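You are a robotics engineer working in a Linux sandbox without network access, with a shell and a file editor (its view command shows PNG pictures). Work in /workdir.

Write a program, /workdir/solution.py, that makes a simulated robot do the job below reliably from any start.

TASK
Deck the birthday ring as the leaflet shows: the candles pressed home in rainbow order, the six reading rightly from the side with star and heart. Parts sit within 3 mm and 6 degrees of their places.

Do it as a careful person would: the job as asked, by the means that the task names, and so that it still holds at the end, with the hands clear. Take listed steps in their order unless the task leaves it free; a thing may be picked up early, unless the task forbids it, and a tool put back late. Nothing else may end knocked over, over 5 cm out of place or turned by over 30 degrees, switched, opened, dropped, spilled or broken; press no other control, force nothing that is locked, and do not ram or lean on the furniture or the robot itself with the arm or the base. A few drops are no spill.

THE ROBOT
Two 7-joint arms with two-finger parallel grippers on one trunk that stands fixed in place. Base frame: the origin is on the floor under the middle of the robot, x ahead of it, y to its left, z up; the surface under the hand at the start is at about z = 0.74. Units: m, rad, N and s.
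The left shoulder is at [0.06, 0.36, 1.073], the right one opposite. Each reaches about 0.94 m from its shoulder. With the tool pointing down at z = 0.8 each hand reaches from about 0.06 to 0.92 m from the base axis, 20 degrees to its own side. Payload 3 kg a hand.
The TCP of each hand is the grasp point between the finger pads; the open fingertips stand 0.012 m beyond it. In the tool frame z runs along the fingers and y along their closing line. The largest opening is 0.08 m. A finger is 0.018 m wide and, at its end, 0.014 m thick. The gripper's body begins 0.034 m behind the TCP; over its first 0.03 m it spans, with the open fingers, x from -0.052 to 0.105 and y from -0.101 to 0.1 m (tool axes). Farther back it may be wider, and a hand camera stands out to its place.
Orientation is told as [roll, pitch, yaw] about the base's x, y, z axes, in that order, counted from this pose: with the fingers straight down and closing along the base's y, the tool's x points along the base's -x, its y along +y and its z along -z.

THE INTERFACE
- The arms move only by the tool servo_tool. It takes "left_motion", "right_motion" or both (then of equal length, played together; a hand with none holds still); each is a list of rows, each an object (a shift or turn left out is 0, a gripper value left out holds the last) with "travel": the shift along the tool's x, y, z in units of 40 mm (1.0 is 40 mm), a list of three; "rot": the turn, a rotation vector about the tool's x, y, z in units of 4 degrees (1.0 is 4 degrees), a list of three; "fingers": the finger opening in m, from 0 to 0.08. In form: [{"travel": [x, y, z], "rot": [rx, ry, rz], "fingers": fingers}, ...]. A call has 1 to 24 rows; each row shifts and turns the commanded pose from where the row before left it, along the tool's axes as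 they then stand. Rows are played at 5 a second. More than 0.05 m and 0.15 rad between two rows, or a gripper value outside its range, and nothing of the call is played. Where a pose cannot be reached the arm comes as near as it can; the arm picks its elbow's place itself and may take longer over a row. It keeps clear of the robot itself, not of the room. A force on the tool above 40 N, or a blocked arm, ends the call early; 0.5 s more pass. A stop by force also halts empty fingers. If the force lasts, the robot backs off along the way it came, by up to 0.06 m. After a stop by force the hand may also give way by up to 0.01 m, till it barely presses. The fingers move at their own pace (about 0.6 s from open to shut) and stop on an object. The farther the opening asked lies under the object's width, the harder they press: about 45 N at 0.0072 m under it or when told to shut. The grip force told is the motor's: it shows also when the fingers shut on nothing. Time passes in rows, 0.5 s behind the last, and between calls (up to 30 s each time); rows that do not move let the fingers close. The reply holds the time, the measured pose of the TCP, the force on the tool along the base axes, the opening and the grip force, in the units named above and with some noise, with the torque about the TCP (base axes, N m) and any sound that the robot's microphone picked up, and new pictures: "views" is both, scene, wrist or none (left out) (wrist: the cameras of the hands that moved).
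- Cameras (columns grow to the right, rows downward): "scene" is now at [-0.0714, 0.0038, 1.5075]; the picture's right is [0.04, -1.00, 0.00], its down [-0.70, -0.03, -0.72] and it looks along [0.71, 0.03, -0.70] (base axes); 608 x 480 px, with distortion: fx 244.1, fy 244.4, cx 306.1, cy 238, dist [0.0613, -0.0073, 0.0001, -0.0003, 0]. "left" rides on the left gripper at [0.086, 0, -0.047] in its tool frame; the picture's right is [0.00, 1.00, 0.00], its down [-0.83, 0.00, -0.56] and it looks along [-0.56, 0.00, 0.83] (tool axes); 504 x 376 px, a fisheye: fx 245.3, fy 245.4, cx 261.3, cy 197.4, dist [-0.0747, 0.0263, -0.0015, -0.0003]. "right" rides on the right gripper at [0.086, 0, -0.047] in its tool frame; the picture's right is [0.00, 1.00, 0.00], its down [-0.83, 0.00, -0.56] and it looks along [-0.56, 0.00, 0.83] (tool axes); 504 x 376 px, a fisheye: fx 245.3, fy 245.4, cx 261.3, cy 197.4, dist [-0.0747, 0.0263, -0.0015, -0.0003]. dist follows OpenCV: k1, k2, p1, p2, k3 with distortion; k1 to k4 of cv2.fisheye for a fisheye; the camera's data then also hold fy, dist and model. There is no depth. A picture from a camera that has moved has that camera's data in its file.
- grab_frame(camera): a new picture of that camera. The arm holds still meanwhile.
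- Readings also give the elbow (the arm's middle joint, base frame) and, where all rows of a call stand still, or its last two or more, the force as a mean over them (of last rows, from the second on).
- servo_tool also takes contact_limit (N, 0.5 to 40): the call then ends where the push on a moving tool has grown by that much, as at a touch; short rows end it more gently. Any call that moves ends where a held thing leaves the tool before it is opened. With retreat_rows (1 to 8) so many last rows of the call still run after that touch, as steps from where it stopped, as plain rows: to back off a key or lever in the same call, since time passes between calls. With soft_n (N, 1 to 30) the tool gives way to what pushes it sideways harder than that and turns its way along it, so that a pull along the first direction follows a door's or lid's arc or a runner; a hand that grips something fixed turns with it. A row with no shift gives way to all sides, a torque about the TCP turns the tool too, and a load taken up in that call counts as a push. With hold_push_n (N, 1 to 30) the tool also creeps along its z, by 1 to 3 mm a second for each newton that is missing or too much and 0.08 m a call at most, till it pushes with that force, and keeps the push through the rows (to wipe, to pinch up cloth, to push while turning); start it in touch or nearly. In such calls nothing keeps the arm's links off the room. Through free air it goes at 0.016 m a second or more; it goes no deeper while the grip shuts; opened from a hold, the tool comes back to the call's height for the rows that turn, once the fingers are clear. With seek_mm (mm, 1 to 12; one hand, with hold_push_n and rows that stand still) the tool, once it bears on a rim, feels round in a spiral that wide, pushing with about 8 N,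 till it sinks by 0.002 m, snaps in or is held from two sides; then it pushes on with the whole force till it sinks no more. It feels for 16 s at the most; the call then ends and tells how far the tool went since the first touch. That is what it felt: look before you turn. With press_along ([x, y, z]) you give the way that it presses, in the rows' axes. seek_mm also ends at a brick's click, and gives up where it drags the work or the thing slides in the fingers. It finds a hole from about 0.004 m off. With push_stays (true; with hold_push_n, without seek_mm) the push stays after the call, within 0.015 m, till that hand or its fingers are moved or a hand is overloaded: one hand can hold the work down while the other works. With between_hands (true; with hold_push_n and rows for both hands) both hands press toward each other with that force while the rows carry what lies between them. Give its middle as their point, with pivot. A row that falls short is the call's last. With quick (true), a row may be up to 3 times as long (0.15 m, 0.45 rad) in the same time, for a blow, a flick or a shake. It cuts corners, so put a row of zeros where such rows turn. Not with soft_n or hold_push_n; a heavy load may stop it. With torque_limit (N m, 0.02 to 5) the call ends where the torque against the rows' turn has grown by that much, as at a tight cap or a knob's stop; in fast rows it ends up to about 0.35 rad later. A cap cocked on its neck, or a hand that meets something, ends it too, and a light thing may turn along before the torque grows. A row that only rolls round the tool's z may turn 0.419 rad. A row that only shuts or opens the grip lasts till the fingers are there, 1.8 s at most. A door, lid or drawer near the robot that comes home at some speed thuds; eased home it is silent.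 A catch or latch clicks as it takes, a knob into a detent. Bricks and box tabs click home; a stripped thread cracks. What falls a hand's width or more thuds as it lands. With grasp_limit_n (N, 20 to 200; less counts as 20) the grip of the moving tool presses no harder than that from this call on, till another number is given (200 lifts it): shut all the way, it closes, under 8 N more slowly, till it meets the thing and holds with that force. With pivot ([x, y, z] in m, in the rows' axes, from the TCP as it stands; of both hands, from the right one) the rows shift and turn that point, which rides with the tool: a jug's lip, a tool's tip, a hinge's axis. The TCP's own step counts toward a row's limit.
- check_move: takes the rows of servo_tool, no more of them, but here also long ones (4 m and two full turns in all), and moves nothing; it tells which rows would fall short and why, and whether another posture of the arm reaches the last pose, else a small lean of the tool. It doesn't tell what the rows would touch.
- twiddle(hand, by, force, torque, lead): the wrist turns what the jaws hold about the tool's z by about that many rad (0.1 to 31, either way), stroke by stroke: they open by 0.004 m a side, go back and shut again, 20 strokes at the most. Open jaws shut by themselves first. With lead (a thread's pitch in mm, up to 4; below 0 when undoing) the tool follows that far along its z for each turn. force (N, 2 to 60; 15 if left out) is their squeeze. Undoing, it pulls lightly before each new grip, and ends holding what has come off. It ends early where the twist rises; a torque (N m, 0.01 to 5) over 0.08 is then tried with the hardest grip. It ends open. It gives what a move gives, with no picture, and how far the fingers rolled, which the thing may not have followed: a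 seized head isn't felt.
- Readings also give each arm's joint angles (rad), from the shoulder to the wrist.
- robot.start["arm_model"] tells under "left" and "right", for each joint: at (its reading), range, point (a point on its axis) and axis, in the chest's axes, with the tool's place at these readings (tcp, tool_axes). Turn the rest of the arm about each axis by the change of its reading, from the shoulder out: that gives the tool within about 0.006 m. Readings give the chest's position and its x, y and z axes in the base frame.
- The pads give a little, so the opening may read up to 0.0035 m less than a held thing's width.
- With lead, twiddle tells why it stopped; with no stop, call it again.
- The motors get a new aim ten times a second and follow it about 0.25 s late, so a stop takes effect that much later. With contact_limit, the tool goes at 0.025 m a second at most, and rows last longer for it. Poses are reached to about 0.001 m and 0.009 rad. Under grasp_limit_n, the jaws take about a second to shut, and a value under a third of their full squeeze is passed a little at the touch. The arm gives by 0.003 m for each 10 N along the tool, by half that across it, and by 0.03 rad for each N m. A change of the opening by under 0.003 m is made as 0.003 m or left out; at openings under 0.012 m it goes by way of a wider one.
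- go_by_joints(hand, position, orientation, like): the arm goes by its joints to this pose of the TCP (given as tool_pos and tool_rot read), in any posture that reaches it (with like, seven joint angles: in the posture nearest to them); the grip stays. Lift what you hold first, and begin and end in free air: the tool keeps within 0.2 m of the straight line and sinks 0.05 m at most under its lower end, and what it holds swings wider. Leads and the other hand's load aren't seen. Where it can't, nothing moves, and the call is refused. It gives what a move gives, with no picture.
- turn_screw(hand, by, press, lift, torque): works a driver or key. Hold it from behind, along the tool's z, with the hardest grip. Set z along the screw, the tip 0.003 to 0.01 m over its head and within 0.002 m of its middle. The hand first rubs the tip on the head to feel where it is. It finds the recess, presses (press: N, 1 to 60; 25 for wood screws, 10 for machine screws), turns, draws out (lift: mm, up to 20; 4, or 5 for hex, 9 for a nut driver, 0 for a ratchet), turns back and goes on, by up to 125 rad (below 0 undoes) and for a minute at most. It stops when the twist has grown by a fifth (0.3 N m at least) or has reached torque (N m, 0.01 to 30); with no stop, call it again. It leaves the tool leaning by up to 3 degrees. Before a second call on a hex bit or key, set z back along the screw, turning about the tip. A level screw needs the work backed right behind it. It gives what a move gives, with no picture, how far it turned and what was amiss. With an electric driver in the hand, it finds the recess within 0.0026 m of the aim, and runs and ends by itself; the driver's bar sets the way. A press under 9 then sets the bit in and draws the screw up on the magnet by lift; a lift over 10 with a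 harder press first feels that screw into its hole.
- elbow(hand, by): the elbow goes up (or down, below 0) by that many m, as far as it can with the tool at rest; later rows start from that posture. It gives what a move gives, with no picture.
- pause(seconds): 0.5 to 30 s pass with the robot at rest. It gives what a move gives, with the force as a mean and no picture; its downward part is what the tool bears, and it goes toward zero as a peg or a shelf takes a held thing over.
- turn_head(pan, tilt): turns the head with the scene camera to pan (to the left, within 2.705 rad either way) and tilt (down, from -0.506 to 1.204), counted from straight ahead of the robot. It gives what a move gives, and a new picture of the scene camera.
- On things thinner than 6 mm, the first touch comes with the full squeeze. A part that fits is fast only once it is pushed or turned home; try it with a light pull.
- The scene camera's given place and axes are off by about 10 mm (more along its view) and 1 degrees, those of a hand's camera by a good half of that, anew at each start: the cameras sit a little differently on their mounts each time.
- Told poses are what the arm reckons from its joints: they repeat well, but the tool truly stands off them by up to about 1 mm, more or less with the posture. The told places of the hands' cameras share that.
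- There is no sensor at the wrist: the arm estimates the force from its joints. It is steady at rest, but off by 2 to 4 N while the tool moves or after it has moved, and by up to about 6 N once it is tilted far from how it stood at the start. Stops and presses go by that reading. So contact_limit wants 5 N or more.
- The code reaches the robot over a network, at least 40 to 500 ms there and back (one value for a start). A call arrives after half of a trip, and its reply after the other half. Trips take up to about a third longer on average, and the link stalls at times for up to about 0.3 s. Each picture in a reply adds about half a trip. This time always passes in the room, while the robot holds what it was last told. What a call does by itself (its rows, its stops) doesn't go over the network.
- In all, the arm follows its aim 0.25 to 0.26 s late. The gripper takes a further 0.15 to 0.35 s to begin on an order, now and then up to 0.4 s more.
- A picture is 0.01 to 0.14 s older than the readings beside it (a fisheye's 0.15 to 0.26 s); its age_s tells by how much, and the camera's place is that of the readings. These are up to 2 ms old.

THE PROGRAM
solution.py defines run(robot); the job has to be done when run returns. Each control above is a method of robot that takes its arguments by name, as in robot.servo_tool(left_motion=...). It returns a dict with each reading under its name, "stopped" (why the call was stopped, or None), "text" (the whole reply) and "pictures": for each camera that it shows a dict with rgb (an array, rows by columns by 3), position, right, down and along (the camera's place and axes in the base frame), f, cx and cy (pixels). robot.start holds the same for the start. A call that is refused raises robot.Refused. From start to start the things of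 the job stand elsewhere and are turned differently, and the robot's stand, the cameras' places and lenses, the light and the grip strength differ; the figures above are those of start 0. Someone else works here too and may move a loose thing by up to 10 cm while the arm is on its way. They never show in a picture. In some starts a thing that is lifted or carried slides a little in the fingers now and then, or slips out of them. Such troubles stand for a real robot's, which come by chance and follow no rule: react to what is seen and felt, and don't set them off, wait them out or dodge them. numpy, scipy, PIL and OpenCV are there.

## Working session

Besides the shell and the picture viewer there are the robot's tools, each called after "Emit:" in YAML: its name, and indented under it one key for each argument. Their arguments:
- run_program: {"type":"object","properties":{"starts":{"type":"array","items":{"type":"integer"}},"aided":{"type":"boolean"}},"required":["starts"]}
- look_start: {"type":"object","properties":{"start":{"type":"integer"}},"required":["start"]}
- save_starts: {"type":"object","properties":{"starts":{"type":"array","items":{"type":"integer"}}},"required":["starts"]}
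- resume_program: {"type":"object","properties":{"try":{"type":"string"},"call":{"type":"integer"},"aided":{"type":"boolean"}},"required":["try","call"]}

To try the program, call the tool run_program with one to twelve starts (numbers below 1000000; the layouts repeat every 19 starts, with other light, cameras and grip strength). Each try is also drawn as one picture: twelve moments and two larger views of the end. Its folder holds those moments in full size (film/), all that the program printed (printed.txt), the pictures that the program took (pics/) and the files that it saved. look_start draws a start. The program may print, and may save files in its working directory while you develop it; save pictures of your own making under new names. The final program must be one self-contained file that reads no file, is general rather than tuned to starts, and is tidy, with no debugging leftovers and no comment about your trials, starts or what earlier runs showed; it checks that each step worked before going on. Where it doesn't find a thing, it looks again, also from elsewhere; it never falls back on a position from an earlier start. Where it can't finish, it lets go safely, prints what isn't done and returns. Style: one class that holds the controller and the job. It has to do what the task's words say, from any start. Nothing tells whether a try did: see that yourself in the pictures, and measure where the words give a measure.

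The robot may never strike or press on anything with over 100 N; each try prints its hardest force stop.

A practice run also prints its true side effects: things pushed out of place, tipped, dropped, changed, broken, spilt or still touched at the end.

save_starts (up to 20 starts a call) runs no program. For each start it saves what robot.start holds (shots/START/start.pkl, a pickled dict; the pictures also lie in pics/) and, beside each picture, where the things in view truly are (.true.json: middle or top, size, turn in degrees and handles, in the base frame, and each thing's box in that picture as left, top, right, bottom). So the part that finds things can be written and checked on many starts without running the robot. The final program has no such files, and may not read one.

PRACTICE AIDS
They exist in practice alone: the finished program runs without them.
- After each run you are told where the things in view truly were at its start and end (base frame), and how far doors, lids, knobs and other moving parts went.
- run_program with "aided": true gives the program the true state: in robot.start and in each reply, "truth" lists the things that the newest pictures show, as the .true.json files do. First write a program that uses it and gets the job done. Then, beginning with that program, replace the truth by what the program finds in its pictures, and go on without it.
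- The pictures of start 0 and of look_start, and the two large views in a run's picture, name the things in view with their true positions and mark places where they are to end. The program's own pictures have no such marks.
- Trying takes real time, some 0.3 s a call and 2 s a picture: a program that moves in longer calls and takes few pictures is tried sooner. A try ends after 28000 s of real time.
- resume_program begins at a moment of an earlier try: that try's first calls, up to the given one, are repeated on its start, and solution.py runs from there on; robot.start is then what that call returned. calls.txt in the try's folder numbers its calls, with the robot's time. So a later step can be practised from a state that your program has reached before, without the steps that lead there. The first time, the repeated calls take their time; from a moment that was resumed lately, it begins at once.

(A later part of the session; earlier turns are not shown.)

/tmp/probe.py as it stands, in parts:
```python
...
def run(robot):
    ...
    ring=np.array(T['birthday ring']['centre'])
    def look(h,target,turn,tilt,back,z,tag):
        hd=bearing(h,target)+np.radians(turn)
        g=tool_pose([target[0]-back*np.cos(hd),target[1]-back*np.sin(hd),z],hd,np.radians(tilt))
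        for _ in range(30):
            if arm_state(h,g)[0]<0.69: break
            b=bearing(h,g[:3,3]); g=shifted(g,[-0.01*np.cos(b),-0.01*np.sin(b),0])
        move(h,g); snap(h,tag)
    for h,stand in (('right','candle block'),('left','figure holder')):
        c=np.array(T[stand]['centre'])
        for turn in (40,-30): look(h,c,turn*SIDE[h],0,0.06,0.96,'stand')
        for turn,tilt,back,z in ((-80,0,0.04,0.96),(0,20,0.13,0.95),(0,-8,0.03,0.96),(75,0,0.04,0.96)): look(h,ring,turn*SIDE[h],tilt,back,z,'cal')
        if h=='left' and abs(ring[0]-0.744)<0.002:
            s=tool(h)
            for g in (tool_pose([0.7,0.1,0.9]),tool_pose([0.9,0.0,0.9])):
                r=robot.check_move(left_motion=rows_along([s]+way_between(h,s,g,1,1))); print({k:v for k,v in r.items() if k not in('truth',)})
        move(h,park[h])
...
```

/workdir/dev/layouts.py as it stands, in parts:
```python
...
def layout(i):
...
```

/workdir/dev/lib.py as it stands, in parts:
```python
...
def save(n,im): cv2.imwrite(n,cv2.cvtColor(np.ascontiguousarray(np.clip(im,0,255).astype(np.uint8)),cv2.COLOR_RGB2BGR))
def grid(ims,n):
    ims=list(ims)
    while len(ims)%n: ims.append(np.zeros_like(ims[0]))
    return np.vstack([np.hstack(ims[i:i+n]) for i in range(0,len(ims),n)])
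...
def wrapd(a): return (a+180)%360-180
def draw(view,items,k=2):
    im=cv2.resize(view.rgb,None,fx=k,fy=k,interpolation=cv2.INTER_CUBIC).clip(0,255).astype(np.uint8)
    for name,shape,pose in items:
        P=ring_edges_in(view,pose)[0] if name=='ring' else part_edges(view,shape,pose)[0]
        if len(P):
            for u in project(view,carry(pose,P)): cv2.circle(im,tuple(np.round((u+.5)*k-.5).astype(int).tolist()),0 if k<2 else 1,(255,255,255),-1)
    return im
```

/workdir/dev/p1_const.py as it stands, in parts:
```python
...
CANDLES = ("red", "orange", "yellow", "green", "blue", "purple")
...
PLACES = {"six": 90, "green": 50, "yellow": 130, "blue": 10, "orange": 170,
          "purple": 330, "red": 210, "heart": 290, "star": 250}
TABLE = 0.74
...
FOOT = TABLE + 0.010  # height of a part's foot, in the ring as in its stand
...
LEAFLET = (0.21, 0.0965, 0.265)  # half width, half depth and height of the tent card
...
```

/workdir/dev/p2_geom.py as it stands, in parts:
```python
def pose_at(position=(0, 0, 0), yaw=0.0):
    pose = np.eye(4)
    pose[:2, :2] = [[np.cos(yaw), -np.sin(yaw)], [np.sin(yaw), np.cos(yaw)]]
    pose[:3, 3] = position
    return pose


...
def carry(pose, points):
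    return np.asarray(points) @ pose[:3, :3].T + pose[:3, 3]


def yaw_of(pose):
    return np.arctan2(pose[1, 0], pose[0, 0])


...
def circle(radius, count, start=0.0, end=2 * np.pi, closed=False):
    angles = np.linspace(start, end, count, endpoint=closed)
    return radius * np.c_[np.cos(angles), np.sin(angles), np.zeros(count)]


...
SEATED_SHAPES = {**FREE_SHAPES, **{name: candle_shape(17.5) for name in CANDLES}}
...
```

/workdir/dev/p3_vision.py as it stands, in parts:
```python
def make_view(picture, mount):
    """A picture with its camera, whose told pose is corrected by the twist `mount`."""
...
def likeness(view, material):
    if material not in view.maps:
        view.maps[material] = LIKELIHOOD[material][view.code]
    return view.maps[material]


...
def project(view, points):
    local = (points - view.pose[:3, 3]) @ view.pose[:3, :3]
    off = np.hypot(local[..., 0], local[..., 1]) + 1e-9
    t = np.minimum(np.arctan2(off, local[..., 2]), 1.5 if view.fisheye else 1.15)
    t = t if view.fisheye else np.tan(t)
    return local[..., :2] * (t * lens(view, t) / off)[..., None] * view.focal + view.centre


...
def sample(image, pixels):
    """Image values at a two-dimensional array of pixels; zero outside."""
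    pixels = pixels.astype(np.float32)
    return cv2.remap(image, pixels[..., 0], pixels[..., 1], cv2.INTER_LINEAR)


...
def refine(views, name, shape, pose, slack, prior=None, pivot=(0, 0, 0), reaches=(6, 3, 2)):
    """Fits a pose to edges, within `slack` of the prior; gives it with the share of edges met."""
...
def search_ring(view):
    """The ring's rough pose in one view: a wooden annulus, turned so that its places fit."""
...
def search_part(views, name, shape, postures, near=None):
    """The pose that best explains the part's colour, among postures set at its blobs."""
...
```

Emit:
run_program:
  starts: [0,1,2,3,4,5,6,7,8,9]
  aided: true

```text
start 0: the program crashed; ended at 5 s after 3 calls; force stops 0; side effects: none; picture: runs/008_start0/film.png
truly, at the start (base frame, m): birthday ring middle [0.744, 0.133, 0.753], turned -171.0 degrees; number six middle [0.791, 0.413, 0.801], turned -3.0 degrees; wooden star middle [0.788, 0.363, 0.785], turned -3.0 degrees; wooden heart middle [0.794, 0.463, 0.783], turned -3.0 degrees; birthday candle middle [0.734, -0.168, 0.797], turned -86.0 degrees; birthday candle middle [0.677, -0.221, 0.797], turned -86.0 degrees; birthday candle middle [0.671, -0.122, 0.797], turned -86.0 degrees; birthday candle middle [0.737, -0.218, 0.797], turned -86.0 degrees; birthday candle middle [0.674, -0.172, 0.797], turned -86.0 degrees; birthday candle middle [0.731, -0.118, 0.797], turned -86.0 degrees; candle block middle [0.704, -0.17, 0.754], turned -86.0 degrees; figure holder middle [0.791, 0.413, 0.753], turned -93.0 degrees
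truly, at the end (base frame, m): birthday ring middle [0.744, 0.133, 0.753], turned -171.0 degrees; number six middle [0.791, 0.413, 0.801], turned -3.0 degrees; wooden star middle [0.788, 0.363, 0.785], turned -3.0 degrees; wooden heart middle [0.794, 0.463, 0.783], turned -3.0 degrees; birthday candle middle [0.734, -0.168, 0.797], turned -86.0 degrees; birthday candle middle [0.677, -0.221, 0.797], turned -86.0 degrees; birthday candle middle [0.671, -0.122, 0.797], turned -86.0 degrees; birthday candle middle [0.737, -0.218, 0.797], turned -86.0 degrees; birthday candle middle [0.674, -0.172, 0.797], turned -86.0 degrees; birthday candle middle [0.731, -0.118, 0.797], turned -86.0 degrees
Traceback (most recent call last):
  File "solution.py", line 530, in run
    c=np.array(T[stand]['centre'])
               ~^^^^^^^
KeyError: 'candle block'

start 1: the program crashed; ended at 6 s after 3 calls; force stops 0; side effects: none; picture: runs/008_start1/film.png
truly, at the start (base frame, m): birthday ring middle [0.739, 0.126, 0.753], turned -13.0 degrees; number six middle [0.737, 0.388, 0.801], turned -21.0 degrees; wooden star middle [0.719, 0.341, 0.785], turned -21.0 degrees; wooden heart middle [0.755, 0.434, 0.783], turned -21.0 degrees; birthday candle middle [0.727, -0.171, 0.797], turned -124.0 degrees; birthday candle middle [0.649, -0.178, 0.797], turned -124.0 degrees; birthday candle middle [0.705, -0.095, 0.797], turned -124.0 degrees; birthday candle middle [0.699, -0.212, 0.797], turned -124.0 degrees; birthday candle middle [0.677, -0.137, 0.797], turned -124.0 degrees; birthday candle middle [0.755, -0.129, 0.797], turned -124.0 degrees; candle block middle [0.702, -0.154, 0.754], turned -124.0 degrees; figure holder middle [0.737,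 0.388, 0.753], turned -111.0 degrees
truly, at the end (base frame, m): birthday ring middle [0.739, 0.126, 0.753], turned -13.0 degrees; number six middle [0.737, 0.388, 0.801], turned -21.0 degrees; wooden star middle [0.719, 0.341, 0.785], turned -21.0 degrees; wooden heart middle [0.755, 0.434, 0.783], turned -21.0 degrees; birthday candle middle [0.727, -0.171, 0.797], turned -124.0 degrees; birthday candle middle [0.649, -0.178, 0.797], turned -124.0 degrees; birthday candle middle [0.705, -0.095, 0.797], turned -124.0 degrees; birthday candle middle [0.699, -0.212, 0.797], turned -124.0 degrees; birthday candle middle [0.677, -0.137, 0.797], turned -124.0 degrees; birthday candle middle [0.755, -0.129, 0.797], turned -124.0 degrees
Traceback (most recent call last):
  File "solution.py", line 530, in run
    c=np.array(T[stand]['centre'])
               ~^^^^^^^
KeyError: 'candle block'

start 2: the program crashed; ended at 6 s after 3 calls; force stops 0; side effects: none; picture: runs/008_start2/film.png
truly, at the start (base frame, m): birthday ring middle [0.56, 0.1, 0.753], turned -98.0 degrees; number six middle [0.641, 0.389, 0.801], turned -26.0 degrees; wooden star middle [0.62, 0.344, 0.785], turned -26.0 degrees; wooden heart middle [0.663, 0.434, 0.783], turned -26.0 degrees; birthday candle middle [0.609, -0.171, 0.797], turned -72.0 degrees; birthday candle middle [0.567, -0.237, 0.797], turned -72.0 degrees; birthday candle middle [0.536, -0.142, 0.797], turned -72.0 degrees; birthday candle middle [0.624, -0.219, 0.797], turned -72.0 degrees; birthday candle middle [0.552, -0.19, 0.797], turned -72.0 degrees; birthday candle middle [0.593, -0.124, 0.797], turned -72.0 degrees; candle block middle [0.58, -0.18, 0.754], turned -72.0 degrees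; figure holder middle [0.641, 0.389, 0.753], turned -116.0 degrees; leaflet middle [0.891, 0.125, 0.873], turned -85.0 degrees
truly, at the end (base frame, m): birthday ring middle [0.56, 0.1, 0.753], turned -98.0 degrees; number six middle [0.641, 0.389, 0.801], turned -26.0 degrees; wooden star middle [0.62, 0.344, 0.785], turned -26.0 degrees; wooden heart middle [0.663, 0.434, 0.783], turned -26.0 degrees; birthday candle middle [0.609, -0.171, 0.797], turned -72.0 degrees; birthday candle middle [0.567, -0.237, 0.797], turned -72.0 degrees; birthday candle middle [0.536, -0.142, 0.797], turned -72.0 degrees; birthday candle middle [0.624, -0.219, 0.797], turned -72.0 degrees; birthday candle middle [0.552, -0.19, 0.797], turned -72.0 degrees; birthday candle middle [0.593, -0.124, 0.797], turned -72.0 degrees; figure holder middle [0.641, 0.389, 0.753], turned -116.0 degrees
Traceback (most recent call last):
  File "solution.py", line 530, in run
    c=np.array(T[stand]['centre'])
               ~^^^^^^^
KeyError: 'candle block'

start 3: the program crashed; ended at 7 s after 3 calls; force stops 0; side effects: none; picture: runs/008_start3/film.png
truly, at the start (base frame, m): birthday ring middle [0.551, -0.005, 0.753], turned 92.0 degrees; number six middle [0.547, 0.25, 0.801], turned -24.0 degrees; wooden star middle [0.527, 0.204, 0.785], turned -24.0 degrees; wooden heart middle [0.566, 0.296, 0.783], turned -24.0 degrees; birthday candle middle [0.636, -0.327, 0.797], turned -111.0 degrees; birthday candle middle [0.561, -0.351, 0.797], turned -111.0 degrees; birthday candle middle [0.598, -0.258, 0.797], turned -111.0 degrees; birthday candle middle [0.617, -0.373, 0.797], turned -111.0 degrees; birthday candle middle [0.58, -0.305, 0.797],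 turned -111.0 degrees; birthday candle middle [0.654, -0.28, 0.797], turned -111.0 degrees; figure holder middle [0.547, 0.25, 0.753], turned -114.0 degrees; candle block middle [0.608, -0.316, 0.754], turned -111.0 degrees; leaflet middle [0.859, -0.056, 0.873], turned -87.0 degrees
truly, at the end (base frame, m): birthday ring middle [0.551, -0.005, 0.753], turned 92.0 degrees; number six middle [0.547, 0.25, 0.801], turned -24.0 degrees; wooden star middle [0.527, 0.204, 0.785], turned -24.0 degrees; wooden heart middle [0.566, 0.296, 0.783], turned -24.0 degrees; birthday candle middle [0.636, -0.327, 0.797], turned -111.0 degrees; birthday candle middle [0.561, -0.351, 0.797], turned -111.0 degrees; birthday candle middle [0.598, -0.258, 0.797], turned -111.0 degrees; birthday candle middle [0.617, -0.373, 0.797], turned -111.0 degrees; birthday candle middle [0.58, -0.305, 0.797], turned -111.0 degrees; birthday candle middle [0.654, -0.28, 0.797], turned -111.0 degrees; card game middle [0.34, 0.85, 0.749], turned 4.0 degrees
Traceback (most recent call last):
  File "solution.py", line 530, in run
    c=np.array(T[stand]['centre'])
               ~^^^^^^^
KeyError: 'candle block'

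start 4: the program crashed; ended at 6 s after 3 calls; force stops 0; side effects: none; picture: runs/008_start4/film.png
truly, at the start (base frame, m): birthday ring middle [0.739, -0.052, 0.753], turned -169.0 degrees; number six middle [0.8, 0.221, 0.801], turned -17.0 degrees; wooden star middle [0.786, 0.173, 0.785], turned -17.0 degrees; wooden heart middle [0.815, 0.269, 0.783], turned -17.0 degrees; birthday candle middle [0.777, -0.357, 0.797], turned -110.0 degrees; birthday candle middle [0.703, -0.383, 0.797], turned -110.0 degrees; birthday candle middle [0.737, -0.289, 0.797], turned -110.0 degrees; birthday candle middle [0.759, -0.404, 0.797], turned -110.0 degrees; birthday candle middle [0.72, -0.336, 0.797], turned -110.0 degrees; birthday candle middle [0.794, -0.31, 0.797], turned -110.0 degrees; figure holder middle [0.8, 0.221, 0.753], turned -107.0 degrees; candle block middle [0.748, -0.346, 0.754], turned -110.0 degrees
truly, at the end (base frame, m): birthday ring middle [0.739, -0.052, 0.753], turned -169.0 degrees; number six middle [0.8, 0.221, 0.801], turned -17.0 degrees; wooden star middle [0.786, 0.173, 0.785], turned -17.0 degrees; wooden heart middle [0.815, 0.269, 0.783], turned -17.0 degrees; birthday candle middle [0.777, -0.357, 0.797], turned -110.0 degrees; birthday candle middle [0.703, -0.383, 0.797], turned -110.0 degrees; birthday candle middle [0.737, -0.289, 0.797], turned -110.0 degrees; birthday candle middle [0.759, -0.404, 0.797], turned -110.0 degrees; birthday candle middle [0.72, -0.336, 0.797], turned -110.0 degrees; birthday candle middle [0.794, -0.31, 0.797], turned -110.0 degrees; card game middle [0.49, 0.8, 0.749], turned 4.0 degrees
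Traceback (most recent call last):
  File "solution.py", line 530, in run
    c=np.array(T[stand]['centre'])
               ~^^^^^^^
KeyError: 'candle block'

start 5: the program crashed; ended at 6 s after 3 calls; force stops 0; side effects: none; picture: runs/008_start5/film.png
truly, at the start (base frame, m): birthday ring middle [0.674, 0.067, 0.753], turned 93.0 degrees; number six middle [0.67, 0.334, 0.801], turned 18.0 degrees; wooden star middle [0.685, 0.286, 0.785], turned 18.0 degrees; wooden heart middle [0.654, 0.382, 0.783], turned 18.0 degrees; birthday candle middle [0.642, -0.191, 0.797], turned -107.0 degrees; birthday candle middle [0.57, -0.221, 0.797], turned -107.0 degrees; birthday candle middle [0.599, -0.125, 0.797], turned -107.0 degrees; birthday candle middle [0.627, -0.239, 0.797], turned -107.0 degrees; birthday candle middle [0.584, -0.173, 0.797], turned -107.0 degrees; birthday candle middle [0.656, -0.143, 0.797], turned -107.0 degrees; candle block middle [0.613, -0.182, 0.754], turned -107.0 degrees; figure holder middle [0.67, 0.334, 0.753], turned -72.0 degrees
truly, at the end (base frame, m): birthday ring middle [0.674, 0.067, 0.753], turned 93.0 degrees; number six middle [0.67, 0.334, 0.801], turned 18.0 degrees; wooden star middle [0.685, 0.286, 0.785], turned 18.0 degrees; wooden heart middle [0.654, 0.382, 0.783], turned 18.0 degrees; birthday candle middle [0.642, -0.191, 0.797], turned -107.0 degrees; birthday candle middle [0.57, -0.221, 0.797], turned -107.0 degrees; birthday candle middle [0.599, -0.125, 0.797], turned -107.0 degrees; birthday candle middle [0.627, -0.239, 0.797], turned -107.0 degrees; birthday candle middle [0.584, -0.173, 0.797], turned -107.0 degrees; birthday candle middle [0.656, -0.143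, 0.797], turned -107.0 degrees
Traceback (most recent call last):
  File "solution.py", line 530, in run
    c=np.array(T[stand]['centre'])
               ~^^^^^^^
KeyError: 'candle block'

start 6: the program crashed; ended at 33 s after 16 calls; force stops 0; side effects: none; picture: runs/008_start6/film.png
truly, at the start (base frame, m): birthday ring middle [0.637, -0.118, 0.753], turned 90.0 degrees; number six middle [0.556, 0.172, 0.801], turned 2.0 degrees; wooden star middle [0.558, 0.122, 0.785], turned 2.0 degrees; wooden heart middle [0.555, 0.222, 0.783], turned 2.0 degrees; birthday candle middle [0.577, -0.359, 0.797], turned -62.0 degrees; birthday candle middle [0.547, -0.431, 0.797], turned -62.0 degrees; birthday candle middle [0.501, -0.342, 0.797], turned -62.0 degrees; birthday candle middle [0.6, -0.403, 0.797], turned -62.0 degrees; birthday candle middle [0.524, -0.387, 0.797], turned -62.0 degrees; birthday candle middle [0.554, -0.315, 0.797], turned -62.0 degrees; candle block middle [0.551, -0.373, 0.754], turned -62.0 degrees; figure holder middle [0.556, 0.172, 0.753], turned -88.0 degrees; leaflet middle [0.911, 0.024, 0.873], turned -94.0 degrees
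truly, at the end (base frame, m): birthday ring middle [0.637, -0.118, 0.753], turned 90.0 degrees; number six middle [0.556, 0.172, 0.801], turned 2.0 degrees; wooden star middle [0.558, 0.122, 0.785], turned 2.0 degrees; wooden heart middle [0.555, 0.222, 0.783], turned 2.0 degrees; birthday candle middle [0.577, -0.359, 0.797], turned -62.0 degrees; birthday candle middle [0.547, -0.431, 0.797], turned -62.0 degrees; birthday candle middle [0.501, -0.342, 0.797], turned -62.0 degrees; birthday candle middle [0.6, -0.403, 0.797], turned -62.0 degrees; birthday candle middle [0.524, -0.387, 0.797], turned -62.0 degrees; birthday candle middle [0.554, -0.315, 0.797], turned -62.0 degrees; candle block middle [0.551, -0.373, 0.754], turned -62.0 degrees; raisin box middle [0.48, 0.82, 0.749], turned -10.0 degrees
Traceback (most recent call last):
  File "solution.py", line 530, in run
    c=np.array(T[stand]['centre'])
               ~^^^^^^^
KeyError: 'figure holder'

start 7: the program crashed; ended at 7 s after 3 calls; force stops 0; side effects: none; picture: runs/008_start7/film.png
truly, at the start (base frame, m): birthday ring middle [0.706, -0.043, 0.753], turned -74.0 degrees; number six middle [0.822, 0.25, 0.801], turned 10.0 degrees; wooden star middle [0.83, 0.201, 0.785], turned 10.0 degrees; wooden heart middle [0.813, 0.3, 0.783], turned 10.0 degrees; birthday candle middle [0.844, -0.333, 0.797], turned -78.0 degrees; birthday candle middle [0.796, -0.395, 0.797], turned -78.0 degrees; birthday candle middle [0.775, -0.297, 0.797], turned -78.0 degrees; birthday candle middle [0.855, -0.382, 0.797], turned -78.0 degrees; birthday candle middle [0.786, -0.346, 0.797], turned -78.0 degrees; birthday candle middle [0.834, -0.285, 0.797], turned -78.0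 degrees; figure holder middle [0.822, 0.25, 0.753], turned -80.0 degrees
truly, at the end (base frame, m): birthday ring middle [0.706, -0.043, 0.753], turned -74.0 degrees; number six middle [0.822, 0.25, 0.801], turned 10.0 degrees; wooden star middle [0.83, 0.201, 0.785], turned 10.0 degrees; wooden heart middle [0.813, 0.3, 0.783], turned 10.0 degrees; birthday candle middle [0.844, -0.333, 0.797], turned -78.0 degrees; birthday candle middle [0.796, -0.395, 0.797], turned -78.0 degrees; birthday candle middle [0.775, -0.297, 0.797], turned -78.0 degrees; birthday candle middle [0.855, -0.382, 0.797], turned -78.0 degrees; birthday candle middle [0.786, -0.346, 0.797], turned -78.0 degrees; birthday candle middle [0.834, -0.285, 0.797], turned -78.0 degrees; card game middle [0.49, 0.85, 0.749], turned 4.0 degrees
Traceback (most recent call last):
  File "solution.py", line 530, in run
    c=np.array(T[stand]['centre'])
               ~^^^^^^^
KeyError: 'candle block'

start 8: the program crashed; ended at 6 s after 3 calls; force stops 0; side effects: none; picture: runs/008_start8/film.png
truly, at the start (base frame, m): birthday ring middle [0.642, 0.122, 0.753], turned -175.0 degrees; number six middle [0.866, 0.405, 0.801], turned 32.0 degrees; wooden star middle [0.892, 0.363, 0.785], turned 32.0 degrees; wooden heart middle [0.839, 0.448, 0.783], turned 32.0 degrees; birthday candle middle [0.775, -0.123, 0.797], turned -83.0 degrees; birthday candle middle [0.722, -0.18, 0.797], turned -83.0 degrees; birthday candle middle [0.71, -0.08, 0.797], turned -83.0 degrees; birthday candle middle [0.781, -0.173, 0.797], turned -83.0 degrees; birthday candle middle [0.716, -0.13, 0.797], turned -83.0 degrees; birthday candle middle [0.77, -0.073, 0.797], turned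 -83.0 degrees; candle block middle [0.746, -0.126, 0.754], turned -83.0 degrees; card game middle [0.44, 1.0, 0.749], turned 4.0 degrees
truly, at the end (base frame, m): birthday ring middle [0.642, 0.122, 0.753], turned -175.0 degrees; number six middle [0.866, 0.405, 0.801], turned 32.0 degrees; wooden star middle [0.892, 0.363, 0.785], turned 32.0 degrees; wooden heart middle [0.839, 0.448, 0.783], turned 32.0 degrees; birthday candle middle [0.775, -0.123, 0.797], turned -83.0 degrees; birthday candle middle [0.722, -0.18, 0.797], turned -83.0 degrees; birthday candle middle [0.71, -0.08, 0.797], turned -83.0 degrees; birthday candle middle [0.781, -0.173, 0.797], turned -83.0 degrees; birthday candle middle [0.716, -0.13, 0.797], turned -83.0 degrees; birthday candle middle [0.77, -0.073, 0.797], turned -83.0 degrees
Traceback (most recent call last):
  File "solution.py", line 530, in run
    c=np.array(T[stand]['centre'])
               ~^^^^^^^
KeyError: 'candle block'

start 9: the program crashed; ended at 6 s after 3 calls; force stops 0; side effects: none; picture: runs/008_start9/film.png
truly, at the start (base frame, m): birthday ring middle [0.602, 0.073, 0.753], turned -87.0 degrees; number six middle [0.514, 0.326, 0.801], turned -17.0 degrees; wooden star middle [0.5, 0.278, 0.785], turned -17.0 degrees; wooden heart middle [0.528, 0.374, 0.783], turned -17.0 degrees; birthday candle middle [0.551, -0.208, 0.797], turned -121.0 degrees; birthday candle middle [0.473, -0.22, 0.797], turned -121.0 degrees; birthday candle middle [0.525, -0.135, 0.797], turned -121.0 degrees; birthday candle middle [0.525, -0.251, 0.797], turned -121.0 degrees; birthday candle middle [0.499, -0.177, 0.797], turned -121.0 degrees; birthday candle middle [0.577, -0.166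, 0.797], turned -121.0 degrees; figure holder middle [0.514, 0.326, 0.753], turned -107.0 degrees; candle block middle [0.525, -0.193, 0.754], turned -121.0 degrees
truly, at the end (base frame, m): birthday ring middle [0.602, 0.073, 0.753], turned -87.0 degrees; number six middle [0.514, 0.326, 0.801], turned -17.0 degrees; wooden star middle [0.5, 0.278, 0.785], turned -17.0 degrees; wooden heart middle [0.528, 0.374, 0.783], turned -17.0 degrees; birthday candle middle [0.551, -0.208, 0.797], turned -121.0 degrees; birthday candle middle [0.473, -0.22, 0.797], turned -121.0 degrees; birthday candle middle [0.525, -0.135, 0.797], turned -121.0 degrees; birthday candle middle [0.525, -0.251, 0.797], turned -121.0 degrees; birthday candle middle [0.499, -0.177, 0.797], turned -121.0 degrees; birthday candle middle [0.577, -0.166, 0.797], turned -121.0 degrees; figure holder middle [0.514, 0.326, 0.753], turned -107.0 degrees
Traceback (most recent call last):
  File "solution.py", line 530, in run
    c=np.array(T[stand]['centre'])
               ~^^^^^^^
KeyError: 'candle block'
```

```bash
cd /workdir; ls runs/008_start0 runs/008_start0/pics; python3 - <<'E'
exec(open('dev/lib.py').read())
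ims=[cv2.imread(sorted(glob.glob(f'runs/008_start{i}/pics/*scene.png'))[-1])[...,::-1] for i in (0,3,6,7,8,9)]
save('v/a.png',grid(ims,3))
E
```

```text
runs/008_start0:
calls.txt
film
film.png
pics
printed.txt
solution.py

runs/008_start0/pics:
000_left.json
000_left.png
000_right.json
000_right.png
000_scene.json
000_scene.png
004_scene.json
004_scene.png
```

View /workdir/v/a.png

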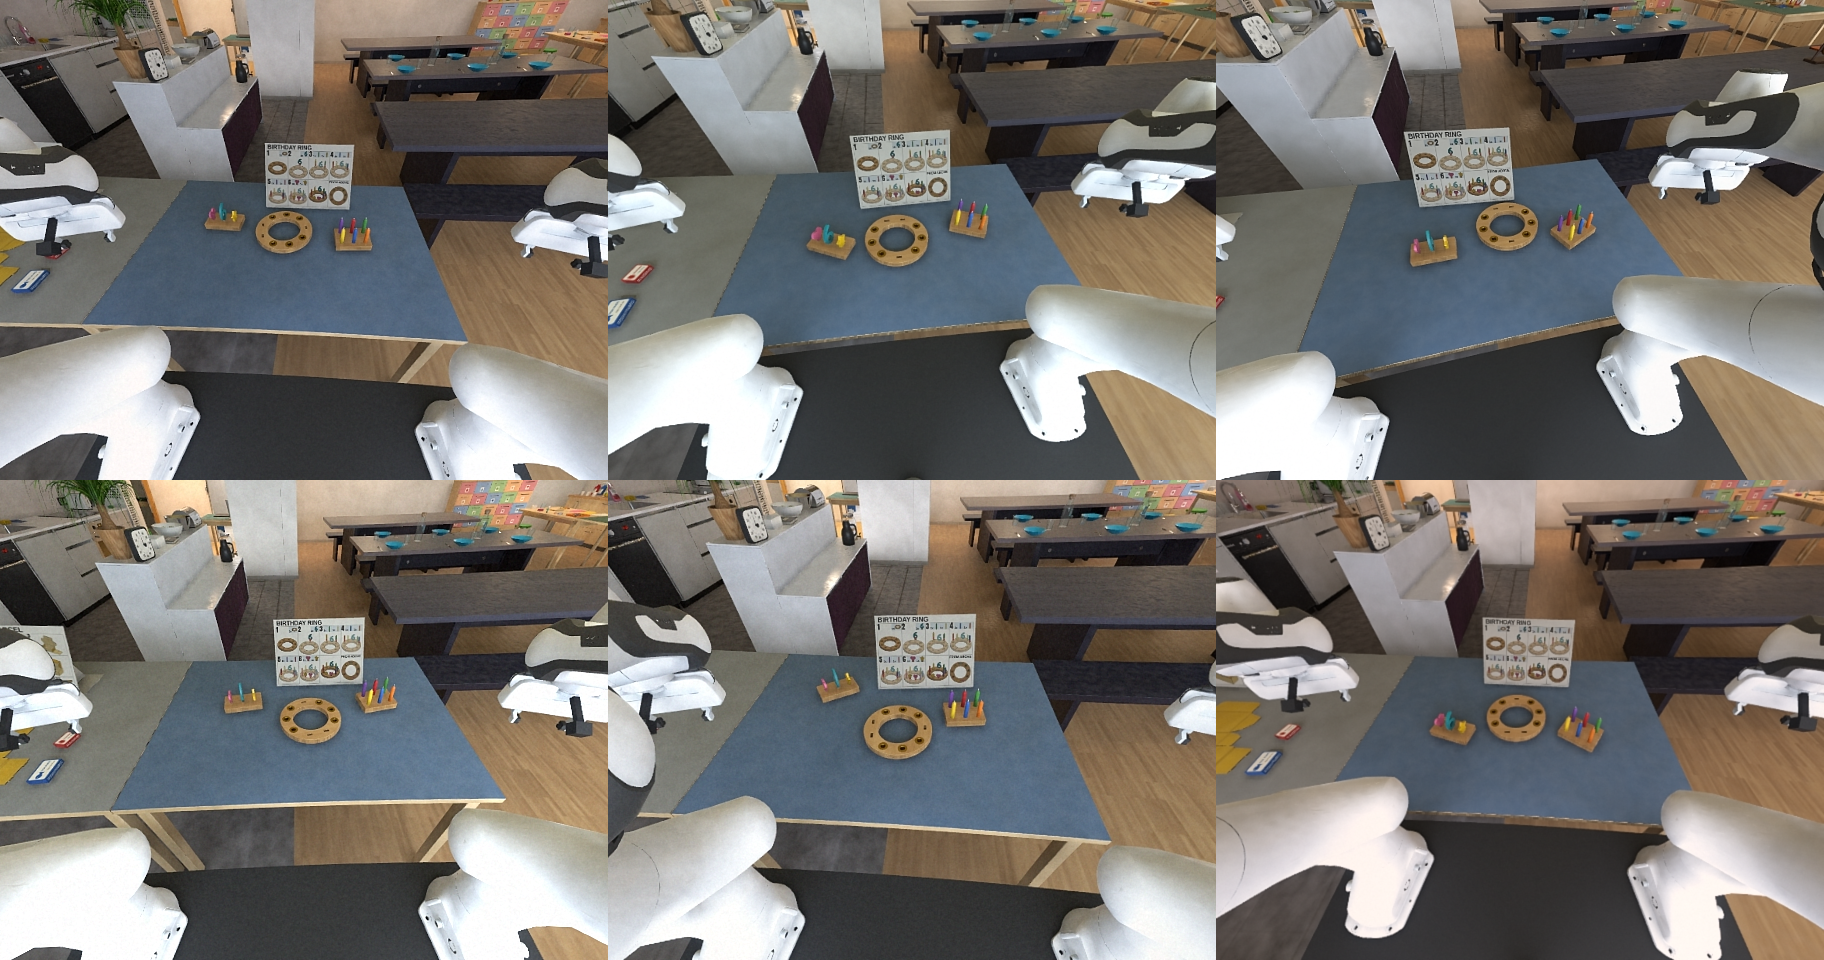

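```bash
cd /workdir; sed -i "s/(('right','candle block'),('left','figure holder'))/(('right','birthday candle'),('left','number six'))/" /tmp/probe.py; cat dev/p[1-4]_*.py /tmp/probe.py > solution.py
```

```text
(no output)
```

Emit:
run_program:
  starts: [0,7]
  aided: true

```text
start 0: the program ran to its end; ended at 55 s after 32 calls; force stops 0; side effects: none; picture: runs/009_start0/film.png
truly, at the start (base frame, m): birthday ring middle [0.744, 0.133, 0.753], turned -171.0 degrees; number six middle [0.791, 0.413, 0.801], turned -3.0 degrees; wooden star middle [0.788, 0.363, 0.785], turned -3.0 degrees; wooden heart middle [0.794, 0.463, 0.783], turned -3.0 degrees; birthday candle middle [0.734, -0.168, 0.797], turned -86.0 degrees; birthday candle middle [0.677, -0.221, 0.797], turned -86.0 degrees; birthday candle middle [0.671, -0.122, 0.797], turned -86.0 degrees; birthday candle middle [0.737, -0.218, 0.797], turned -86.0 degrees; birthday candle middle [0.674, -0.172, 0.797], turned -86.0 degrees; birthday candle middle [0.731, -0.118, 0.797], turned -86.0 degrees; candle block middle [0.704, -0.17, 0.754], turned -86.0 degrees; figure holder middle [0.791, 0.413, 0.753], turned -93.0 degrees
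truly, at the end (base frame, m): birthday ring middle [0.744, 0.133, 0.753], turned -171.0 degrees; number six middle [0.791, 0.413, 0.801], turned -3.0 degrees; wooden star middle [0.788, 0.363, 0.785], turned -3.0 degrees; wooden heart middle [0.794, 0.463, 0.783], turned -3.0 degrees; birthday candle middle [0.734, -0.168, 0.797], turned -86.0 degrees; birthday candle middle [0.677, -0.221, 0.797], turned -86.0 degrees; birthday candle middle [0.671, -0.122, 0.797], turned -86.0 degrees; birthday candle middle [0.737, -0.218, 0.797], turned -86.0 degrees; birthday candle middle [0.674, -0.172, 0.797], turned -86.0 degrees; birthday candle middle [0.731, -0.118, 0.797], turned -86.0 degrees
off right 0.0039 None (np.float64(0.3345479002352785), np.float64(0.4969973964524321))
{'stopped': None, 'text': 'every row is in reach', 'every row is in reach': '', 'pictures': {}}
{'stopped': None, 'text': 'left hand would fall short: row 1 (row 1: the arm is stretched; short by 0.115 m and 0.524 rad; no clear posture reaches the last pose from here)', 'left hand would fall short': 'row 1 (row 1: the arm is stretched; short by 0.115 m and 0.524 rad; no clear posture reaches the last pose from here)', 'pictures': {}}
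t 54.8 [-0.0683, 0.377, 1.3728] [-0.0752, -0.3899, 1.369]

start 7: the program ran to its end; ended at 62 s after 30 calls; force stops 0; side effects: none; picture: runs/009_start7/film.png
truly, at the start (base frame, m): birthday ring middle [0.706, -0.043, 0.753], turned -74.0 degrees; number six middle [0.822, 0.25, 0.801], turned 10.0 degrees; wooden star middle [0.83, 0.201, 0.785], turned 10.0 degrees; wooden heart middle [0.813, 0.3, 0.783], turned 10.0 degrees; birthday candle middle [0.844, -0.333, 0.797], turned -78.0 degrees; birthday candle middle [0.796, -0.395, 0.797], turned -78.0 degrees; birthday candle middle [0.775, -0.297, 0.797], turned -78.0 degrees; birthday candle middle [0.855, -0.382, 0.797], turned -78.0 degrees; birthday candle middle [0.786, -0.346, 0.797], turned -78.0 degrees; birthday candle middle [0.834, -0.285, 0.797], turned -78.0 degrees; figure holder middle [0.822, 0.25, 0.753], turned -80.0 degrees
truly, at the end (base frame, m): birthday ring middle [0.706, -0.043, 0.753], turned -74.0 degrees; number six middle [0.822, 0.25, 0.801], turned 10.0 degrees; wooden star middle [0.83, 0.201, 0.785], turned 10.0 degrees; wooden heart middle [0.813, 0.3, 0.783], turned 10.0 degrees; birthday candle middle [0.844, -0.333, 0.797], turned -78.0 degrees; birthday candle middle [0.796, -0.395, 0.797], turned -78.0 degrees; birthday candle middle [0.775, -0.297, 0.797], turned -78.0 degrees; birthday candle middle [0.855, -0.382, 0.797], turned -78.0 degrees; birthday candle middle [0.786, -0.346, 0.797], turned -78.0 degrees; birthday candle middle [0.834, -0.285, 0.797], turned -78.0 degrees; card game middle [0.49, 0.85, 0.749], turned 4.0 degrees
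off left 0.003 None (np.float64(0.6438613081922012), np.float64(1.536355784686588))
t 61.8 [-0.0851, 0.4129, 1.3612] [-0.068, -0.378, 1.3731]
```

```bash
cd /workdir; cat >> dev/p3_vision.py <<'E'
def leaflet_face(across, up):
    """Points of the leaflet's printed face in its own frame, whose x points away from the reader."""
    _, depth, height = LEAFLET
    share = np.asarray(up) / np.hypot(depth, height)
    return np.stack(np.broadcast_arrays(depth * (share - 1), across, TABLE + height * share), -1)


def leaflet_scores(view, guesses, margin):
    """For rows of x, y and yaw: how well pale paper ends at the leaflet's outline there."""
    half, slant = LEAFLET[0], np.hypot(*LEAFLET[1:])
    t = np.linspace(0.05, 0.95, 10)
    across, up, flat = (2 * t - 1) * half, t * slant, np.ones_like(t)
    points = np.stack([leaflet_face(np.r_[across, across, flat * (half - m), flat * (m - half)],
                                    np.r_[flat * m, flat * (slant - m), up, up])
                       for m in (margin, -margin)]).reshape(-1, 3)
    x, y, yaw = guesses.T[..., None]
    cos, sin = np.cos(yaw), np.sin(yaw)
    pixels = project(view, np.stack(np.broadcast_arrays(
        x + cos * points[:, 0] - sin * points[:, 1], y + sin * points[:, 0] + cos * points[:, 1],
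        points[:, 2]), -1))
    paper = view.rgb.min(2) * np.clip(1 - likeness(view, "wood") - likeness(view, "painted"), 0, 1)
    inside, outside = np.split(sample(paper, pixels), 2, axis=1)
    seen = np.minimum(*np.split(sample(view.open, pixels), 2, axis=1))
    return (seen * np.clip((inside - outside) / (inside + outside + 40), -0.2, 0.2)).mean(1) / 0.2


def search_leaflet(views):
    """The leaflet's pose and score: a wide search in the first view, narrowed down in all."""
    guesses = np.mgrid[0.55:1.25:0.02, -0.5:0.51:0.02, -0.8:0.81:0.1].reshape(3, -1).T
    scores = np.concatenate([leaflet_scores(views[0], part, 0.014)
                             for part in np.array_split(guesses, 8)])
    guesses = guesses[np.argsort(-scores)[:10]]
    for step, margin in ((0.01, 0.01), (0.004, 0.006), (0.002, 0.004)):
        around = np.mgrid[-2:3, -2:3, -2:3].reshape(3, -1).T * [step, step, 4 * step]
        guesses = (guesses[:, None] + around).reshape(-1, 3)
        scores = sum(leaflet_scores(view, guesses, margin) for view in views)
        guesses = guesses[np.argsort(-scores)[:3]]
    pose = pose_at([*guesses[0, :2], 0], guesses[0, 2])
    return pose, leaflet_scores(views[0], guesses[:1], 0.01)[0]


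E
cat >> dev/lib.py <<'E'
def loadpic(png):
    p=json.load(open(png[:-4]+'.json')); p['rgb']=cv2.imread(png)[...,::-1].copy(); return p
def standing(name):
    n=1 if name in CANDLES else 24 if name=='six' else 12
    return [pose_at([0,0,FOOT],np.radians(15*i)) for i in range(n)]
def drawleaf(im,v,p,k):
    s=np.hypot(*LEAFLET[1:]); t=np.linspace(0,1,20); h=LEAFLET[0]
    P=leaflet_face(np.r_[(2*t-1)*h,(2*t-1)*h,t*0+h,t*0-h],np.r_[t*0,t*0+s,t*s,t*s])
    for u in project(v,carry(p,P)): cv2.circle(im,tuple(np.round((u+.5)*k-.5).astype(int).tolist()),1,(255,0,0),-1)
    return im
E
cat > /tmp/a.py <<'E'
exec(open('/workdir/dev/lib.py').read())
from dev.layouts import layout
RS=[.02,.02,.02,.02,.02,.1]
ims=[]
for i in range(10):
    t0=time.time()
    v=make_view(loadpic(sorted(glob.glob(f'runs/008_start{i}/pics/*scene.png'))[-1]),np.zeros(6)); T=layout(i)
    r,m=refine([v],'ring',None,search_ring(v),[.02,.02,.001,.001,.001,.1]); l,s=search_leaflet([v])
    o=f"{i} ring {(r[:2,3]-T['ring']['centre'][:2])*1000} {wrapd(np.degrees(yaw_of(r))-T['ring']['yaw']):.0f} {m:.2f} leaf {l[:2,3]} {np.degrees(yaw_of(l)):.0f} {s:.2f} {T.get('leaflet',{}).get('centre')} "
    for n in PLACES:
        p,s=search_part([v],n,SEATED_SHAPES[n],standing(n)); o+=f" {n[:3]} "+('-' if p is None else f"{np.linalg.norm(p[:2,3]-T[n]['centre'][:2])*1000:.0f}/{s:.1f}")
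    print(o,round(time.time()-t0,1))
    ims.append(drawleaf(draw(v,[('ring',None,r)],2),v,l,2)[220:560,400:860])
save('v/a.png',grid(ims,4))
E
PYTHONPATH=. python3 /tmp/a.py
```

```text
Traceback (most recent call last):
  File "/tmp/a.py", line 1, in <module>
    exec(open('/workdir/dev/lib.py').read())
    ~~~~^^^^^^^^^^^^^^^^^^^^^^^^^^^^^^^^^^^^
  File "<string>", line 2, in <module>
  File "/workdir/dev/p1_const.py", line 9, in <module>
    import cv2
ModuleNotFoundError: No module named 'cv2'
```

View /workdir/v/a.png

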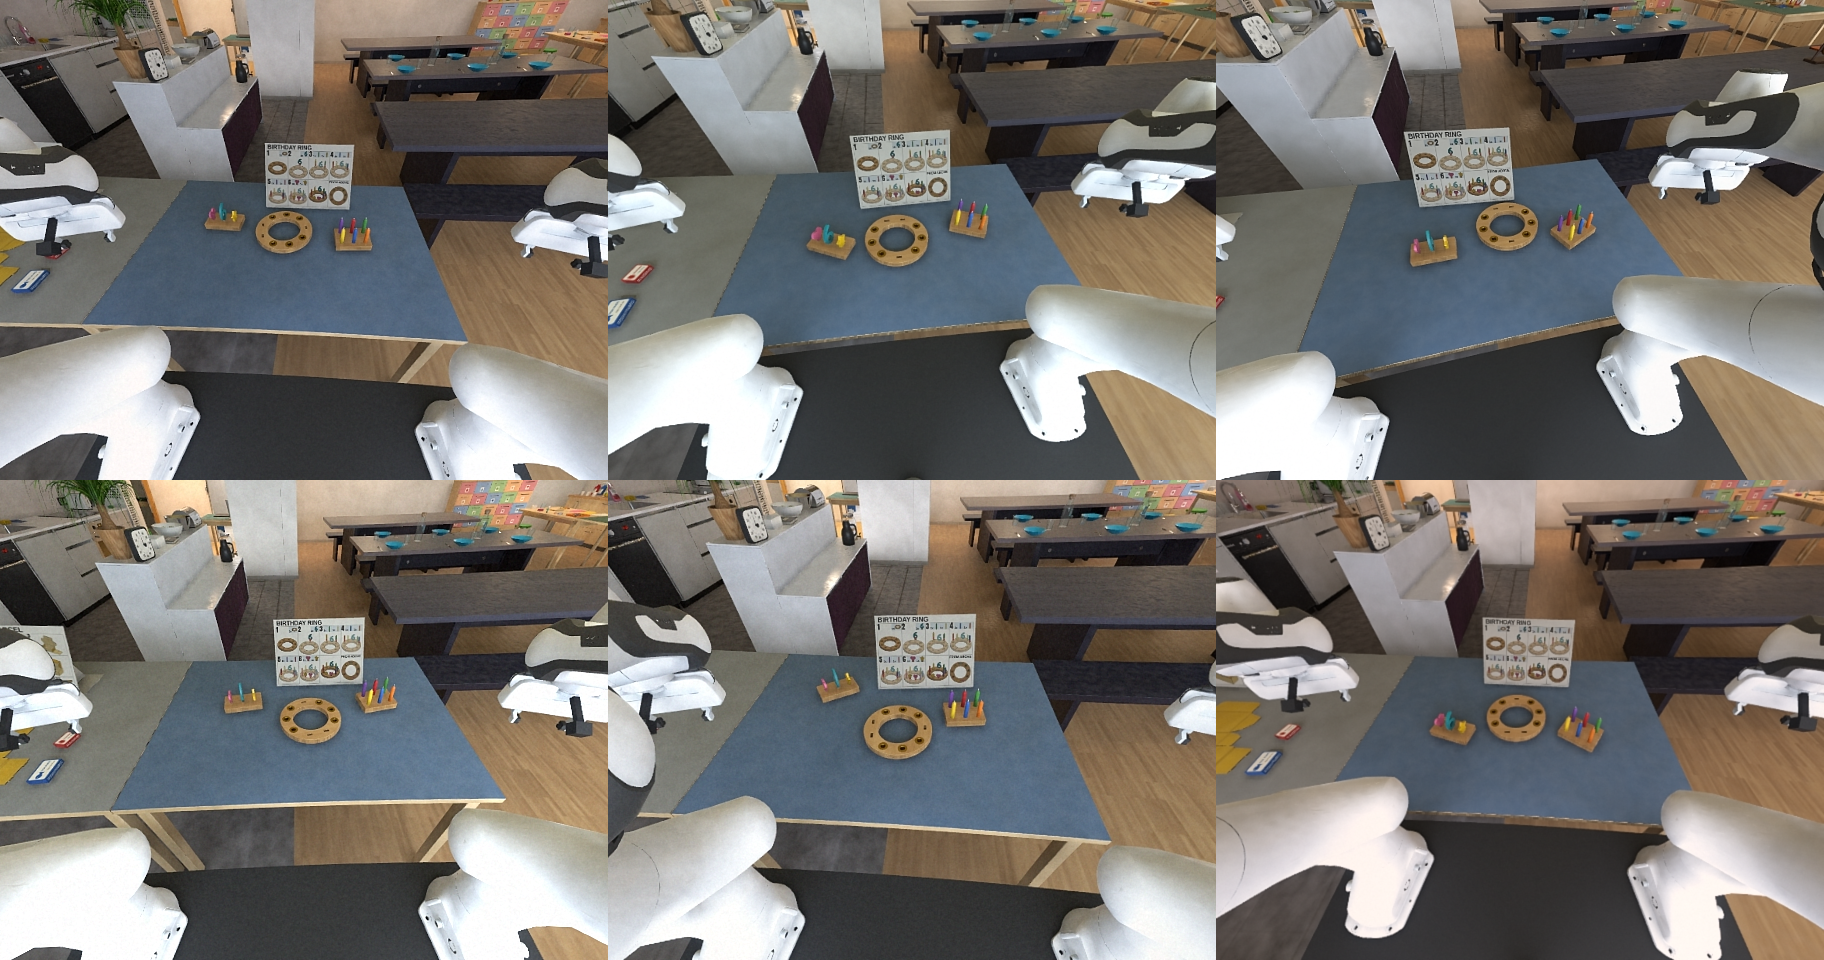

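```bash
cd /workdir; echo "sys.path.insert(0,'/workdir/dev'); from layouts import layout" >> dev/lib.py; sed -i '/from dev.layouts/d' /tmp/a.py; python3 /tmp/a.py
```

```text
0 ring [-2.6   6.34] -0 0.73 leaf [1.03 0.04] 0 0.76 None  six 21/0.5 gre 10/0.5 yel 11/0.3 blu 8/0.3 ora 18/0.4 pur 7/0.5 red 6/0.5 hea - sta 850/0.4 0.7
1 ring [-21.43   1.88] 0 0.74 leaf [1.02 0.2 ] -6 0.60 None  six 32/0.6 gre 31/0.6 yel 35/0.4 blu 32/0.4 ora 29/0.4 pur 29/0.6 red 29/0.6 hea 37/0.7 sta 34/0.6 0.7
2 ring [17.96  2.34] -0 0.76 leaf [1.04 0.16] 3 0.58 [0.891, 0.125, 0.873]  six 52/0.6 gre 41/0.6 yel 33/0.5 blu 34/0.5 ora 24/0.5 pur 39/0.6 red 40/0.7 hea 52/0.7 sta 46/0.6 0.7
3 ring [7.77 0.09] -0 0.71 leaf [ 0.88 -0.06] 0 0.70 [0.859, -0.056, 0.873]  six 24/0.6 gre 23/0.4 yel 8/0.4 blu 30/0.3 ora 13/0.5 pur 29/0.3 red - hea 24/0.7 sta 20/0.6 0.7
4 ring [7.67 2.69] 1 0.71 leaf [ 1.04 -0.14] -4 0.73 None  six 35/0.6 gre - yel 18/0.4 blu 41/0.4 ora 14/0.3 pur 44/0.2 red - hea 562/0.3 sta 16/0.4 0.7
5 ring [ 1.94 12.26] 1 0.73 leaf [0.97 0.1 ] -9 0.71 None  six - gre 13/0.4 yel 12/0.4 blu 11/0.4 ora 12/0.4 pur 18/0.3 red - hea 572/0.3 sta 408/0.4 0.6
6 ring [13.27  9.73] -1 0.70 leaf [0.94 0.03] -6 0.72 [0.911, 0.024, 0.873]  six 38/0.5 gre 17/0.5 yel 16/0.4 blu 15/0.3 ora 19/0.3 pur 19/0.6 red 19/0.6 hea 26/0.6 sta 463/0.4 0.7
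7 ring [ 2.97 -3.05] -0 0.70 leaf [ 1.06 -0.1 ] 1 0.74 None  six - gre 22/0.3 yel 3/0.4 blu 11/0.3 ora 9/0.3 pur 10/0.5 red - hea 561/0.3 sta 508/0.4 0.6
8 ring [-8.12 -4.42] 0 0.63 leaf [1.01 0.04] 7 0.74 None  six - gre 7/0.6 yel 12/0.4 blu 4/0.4 ora 18/0.4 pur 4/0.5 red 5/0.5 hea 5/0.5 sta 483/0.5 0.6
9 ring [ 8.78 -4.77] -0 0.70 leaf [0.93 0.03] 0 0.78 None  six 19/0.6 gre 15/0.4 yel 4/0.4 blu 1061/0.1 ora 6/0.5 pur 13/0.5 red 11/0.6 hea 10/0.7 sta 8/0.5 0.7
```

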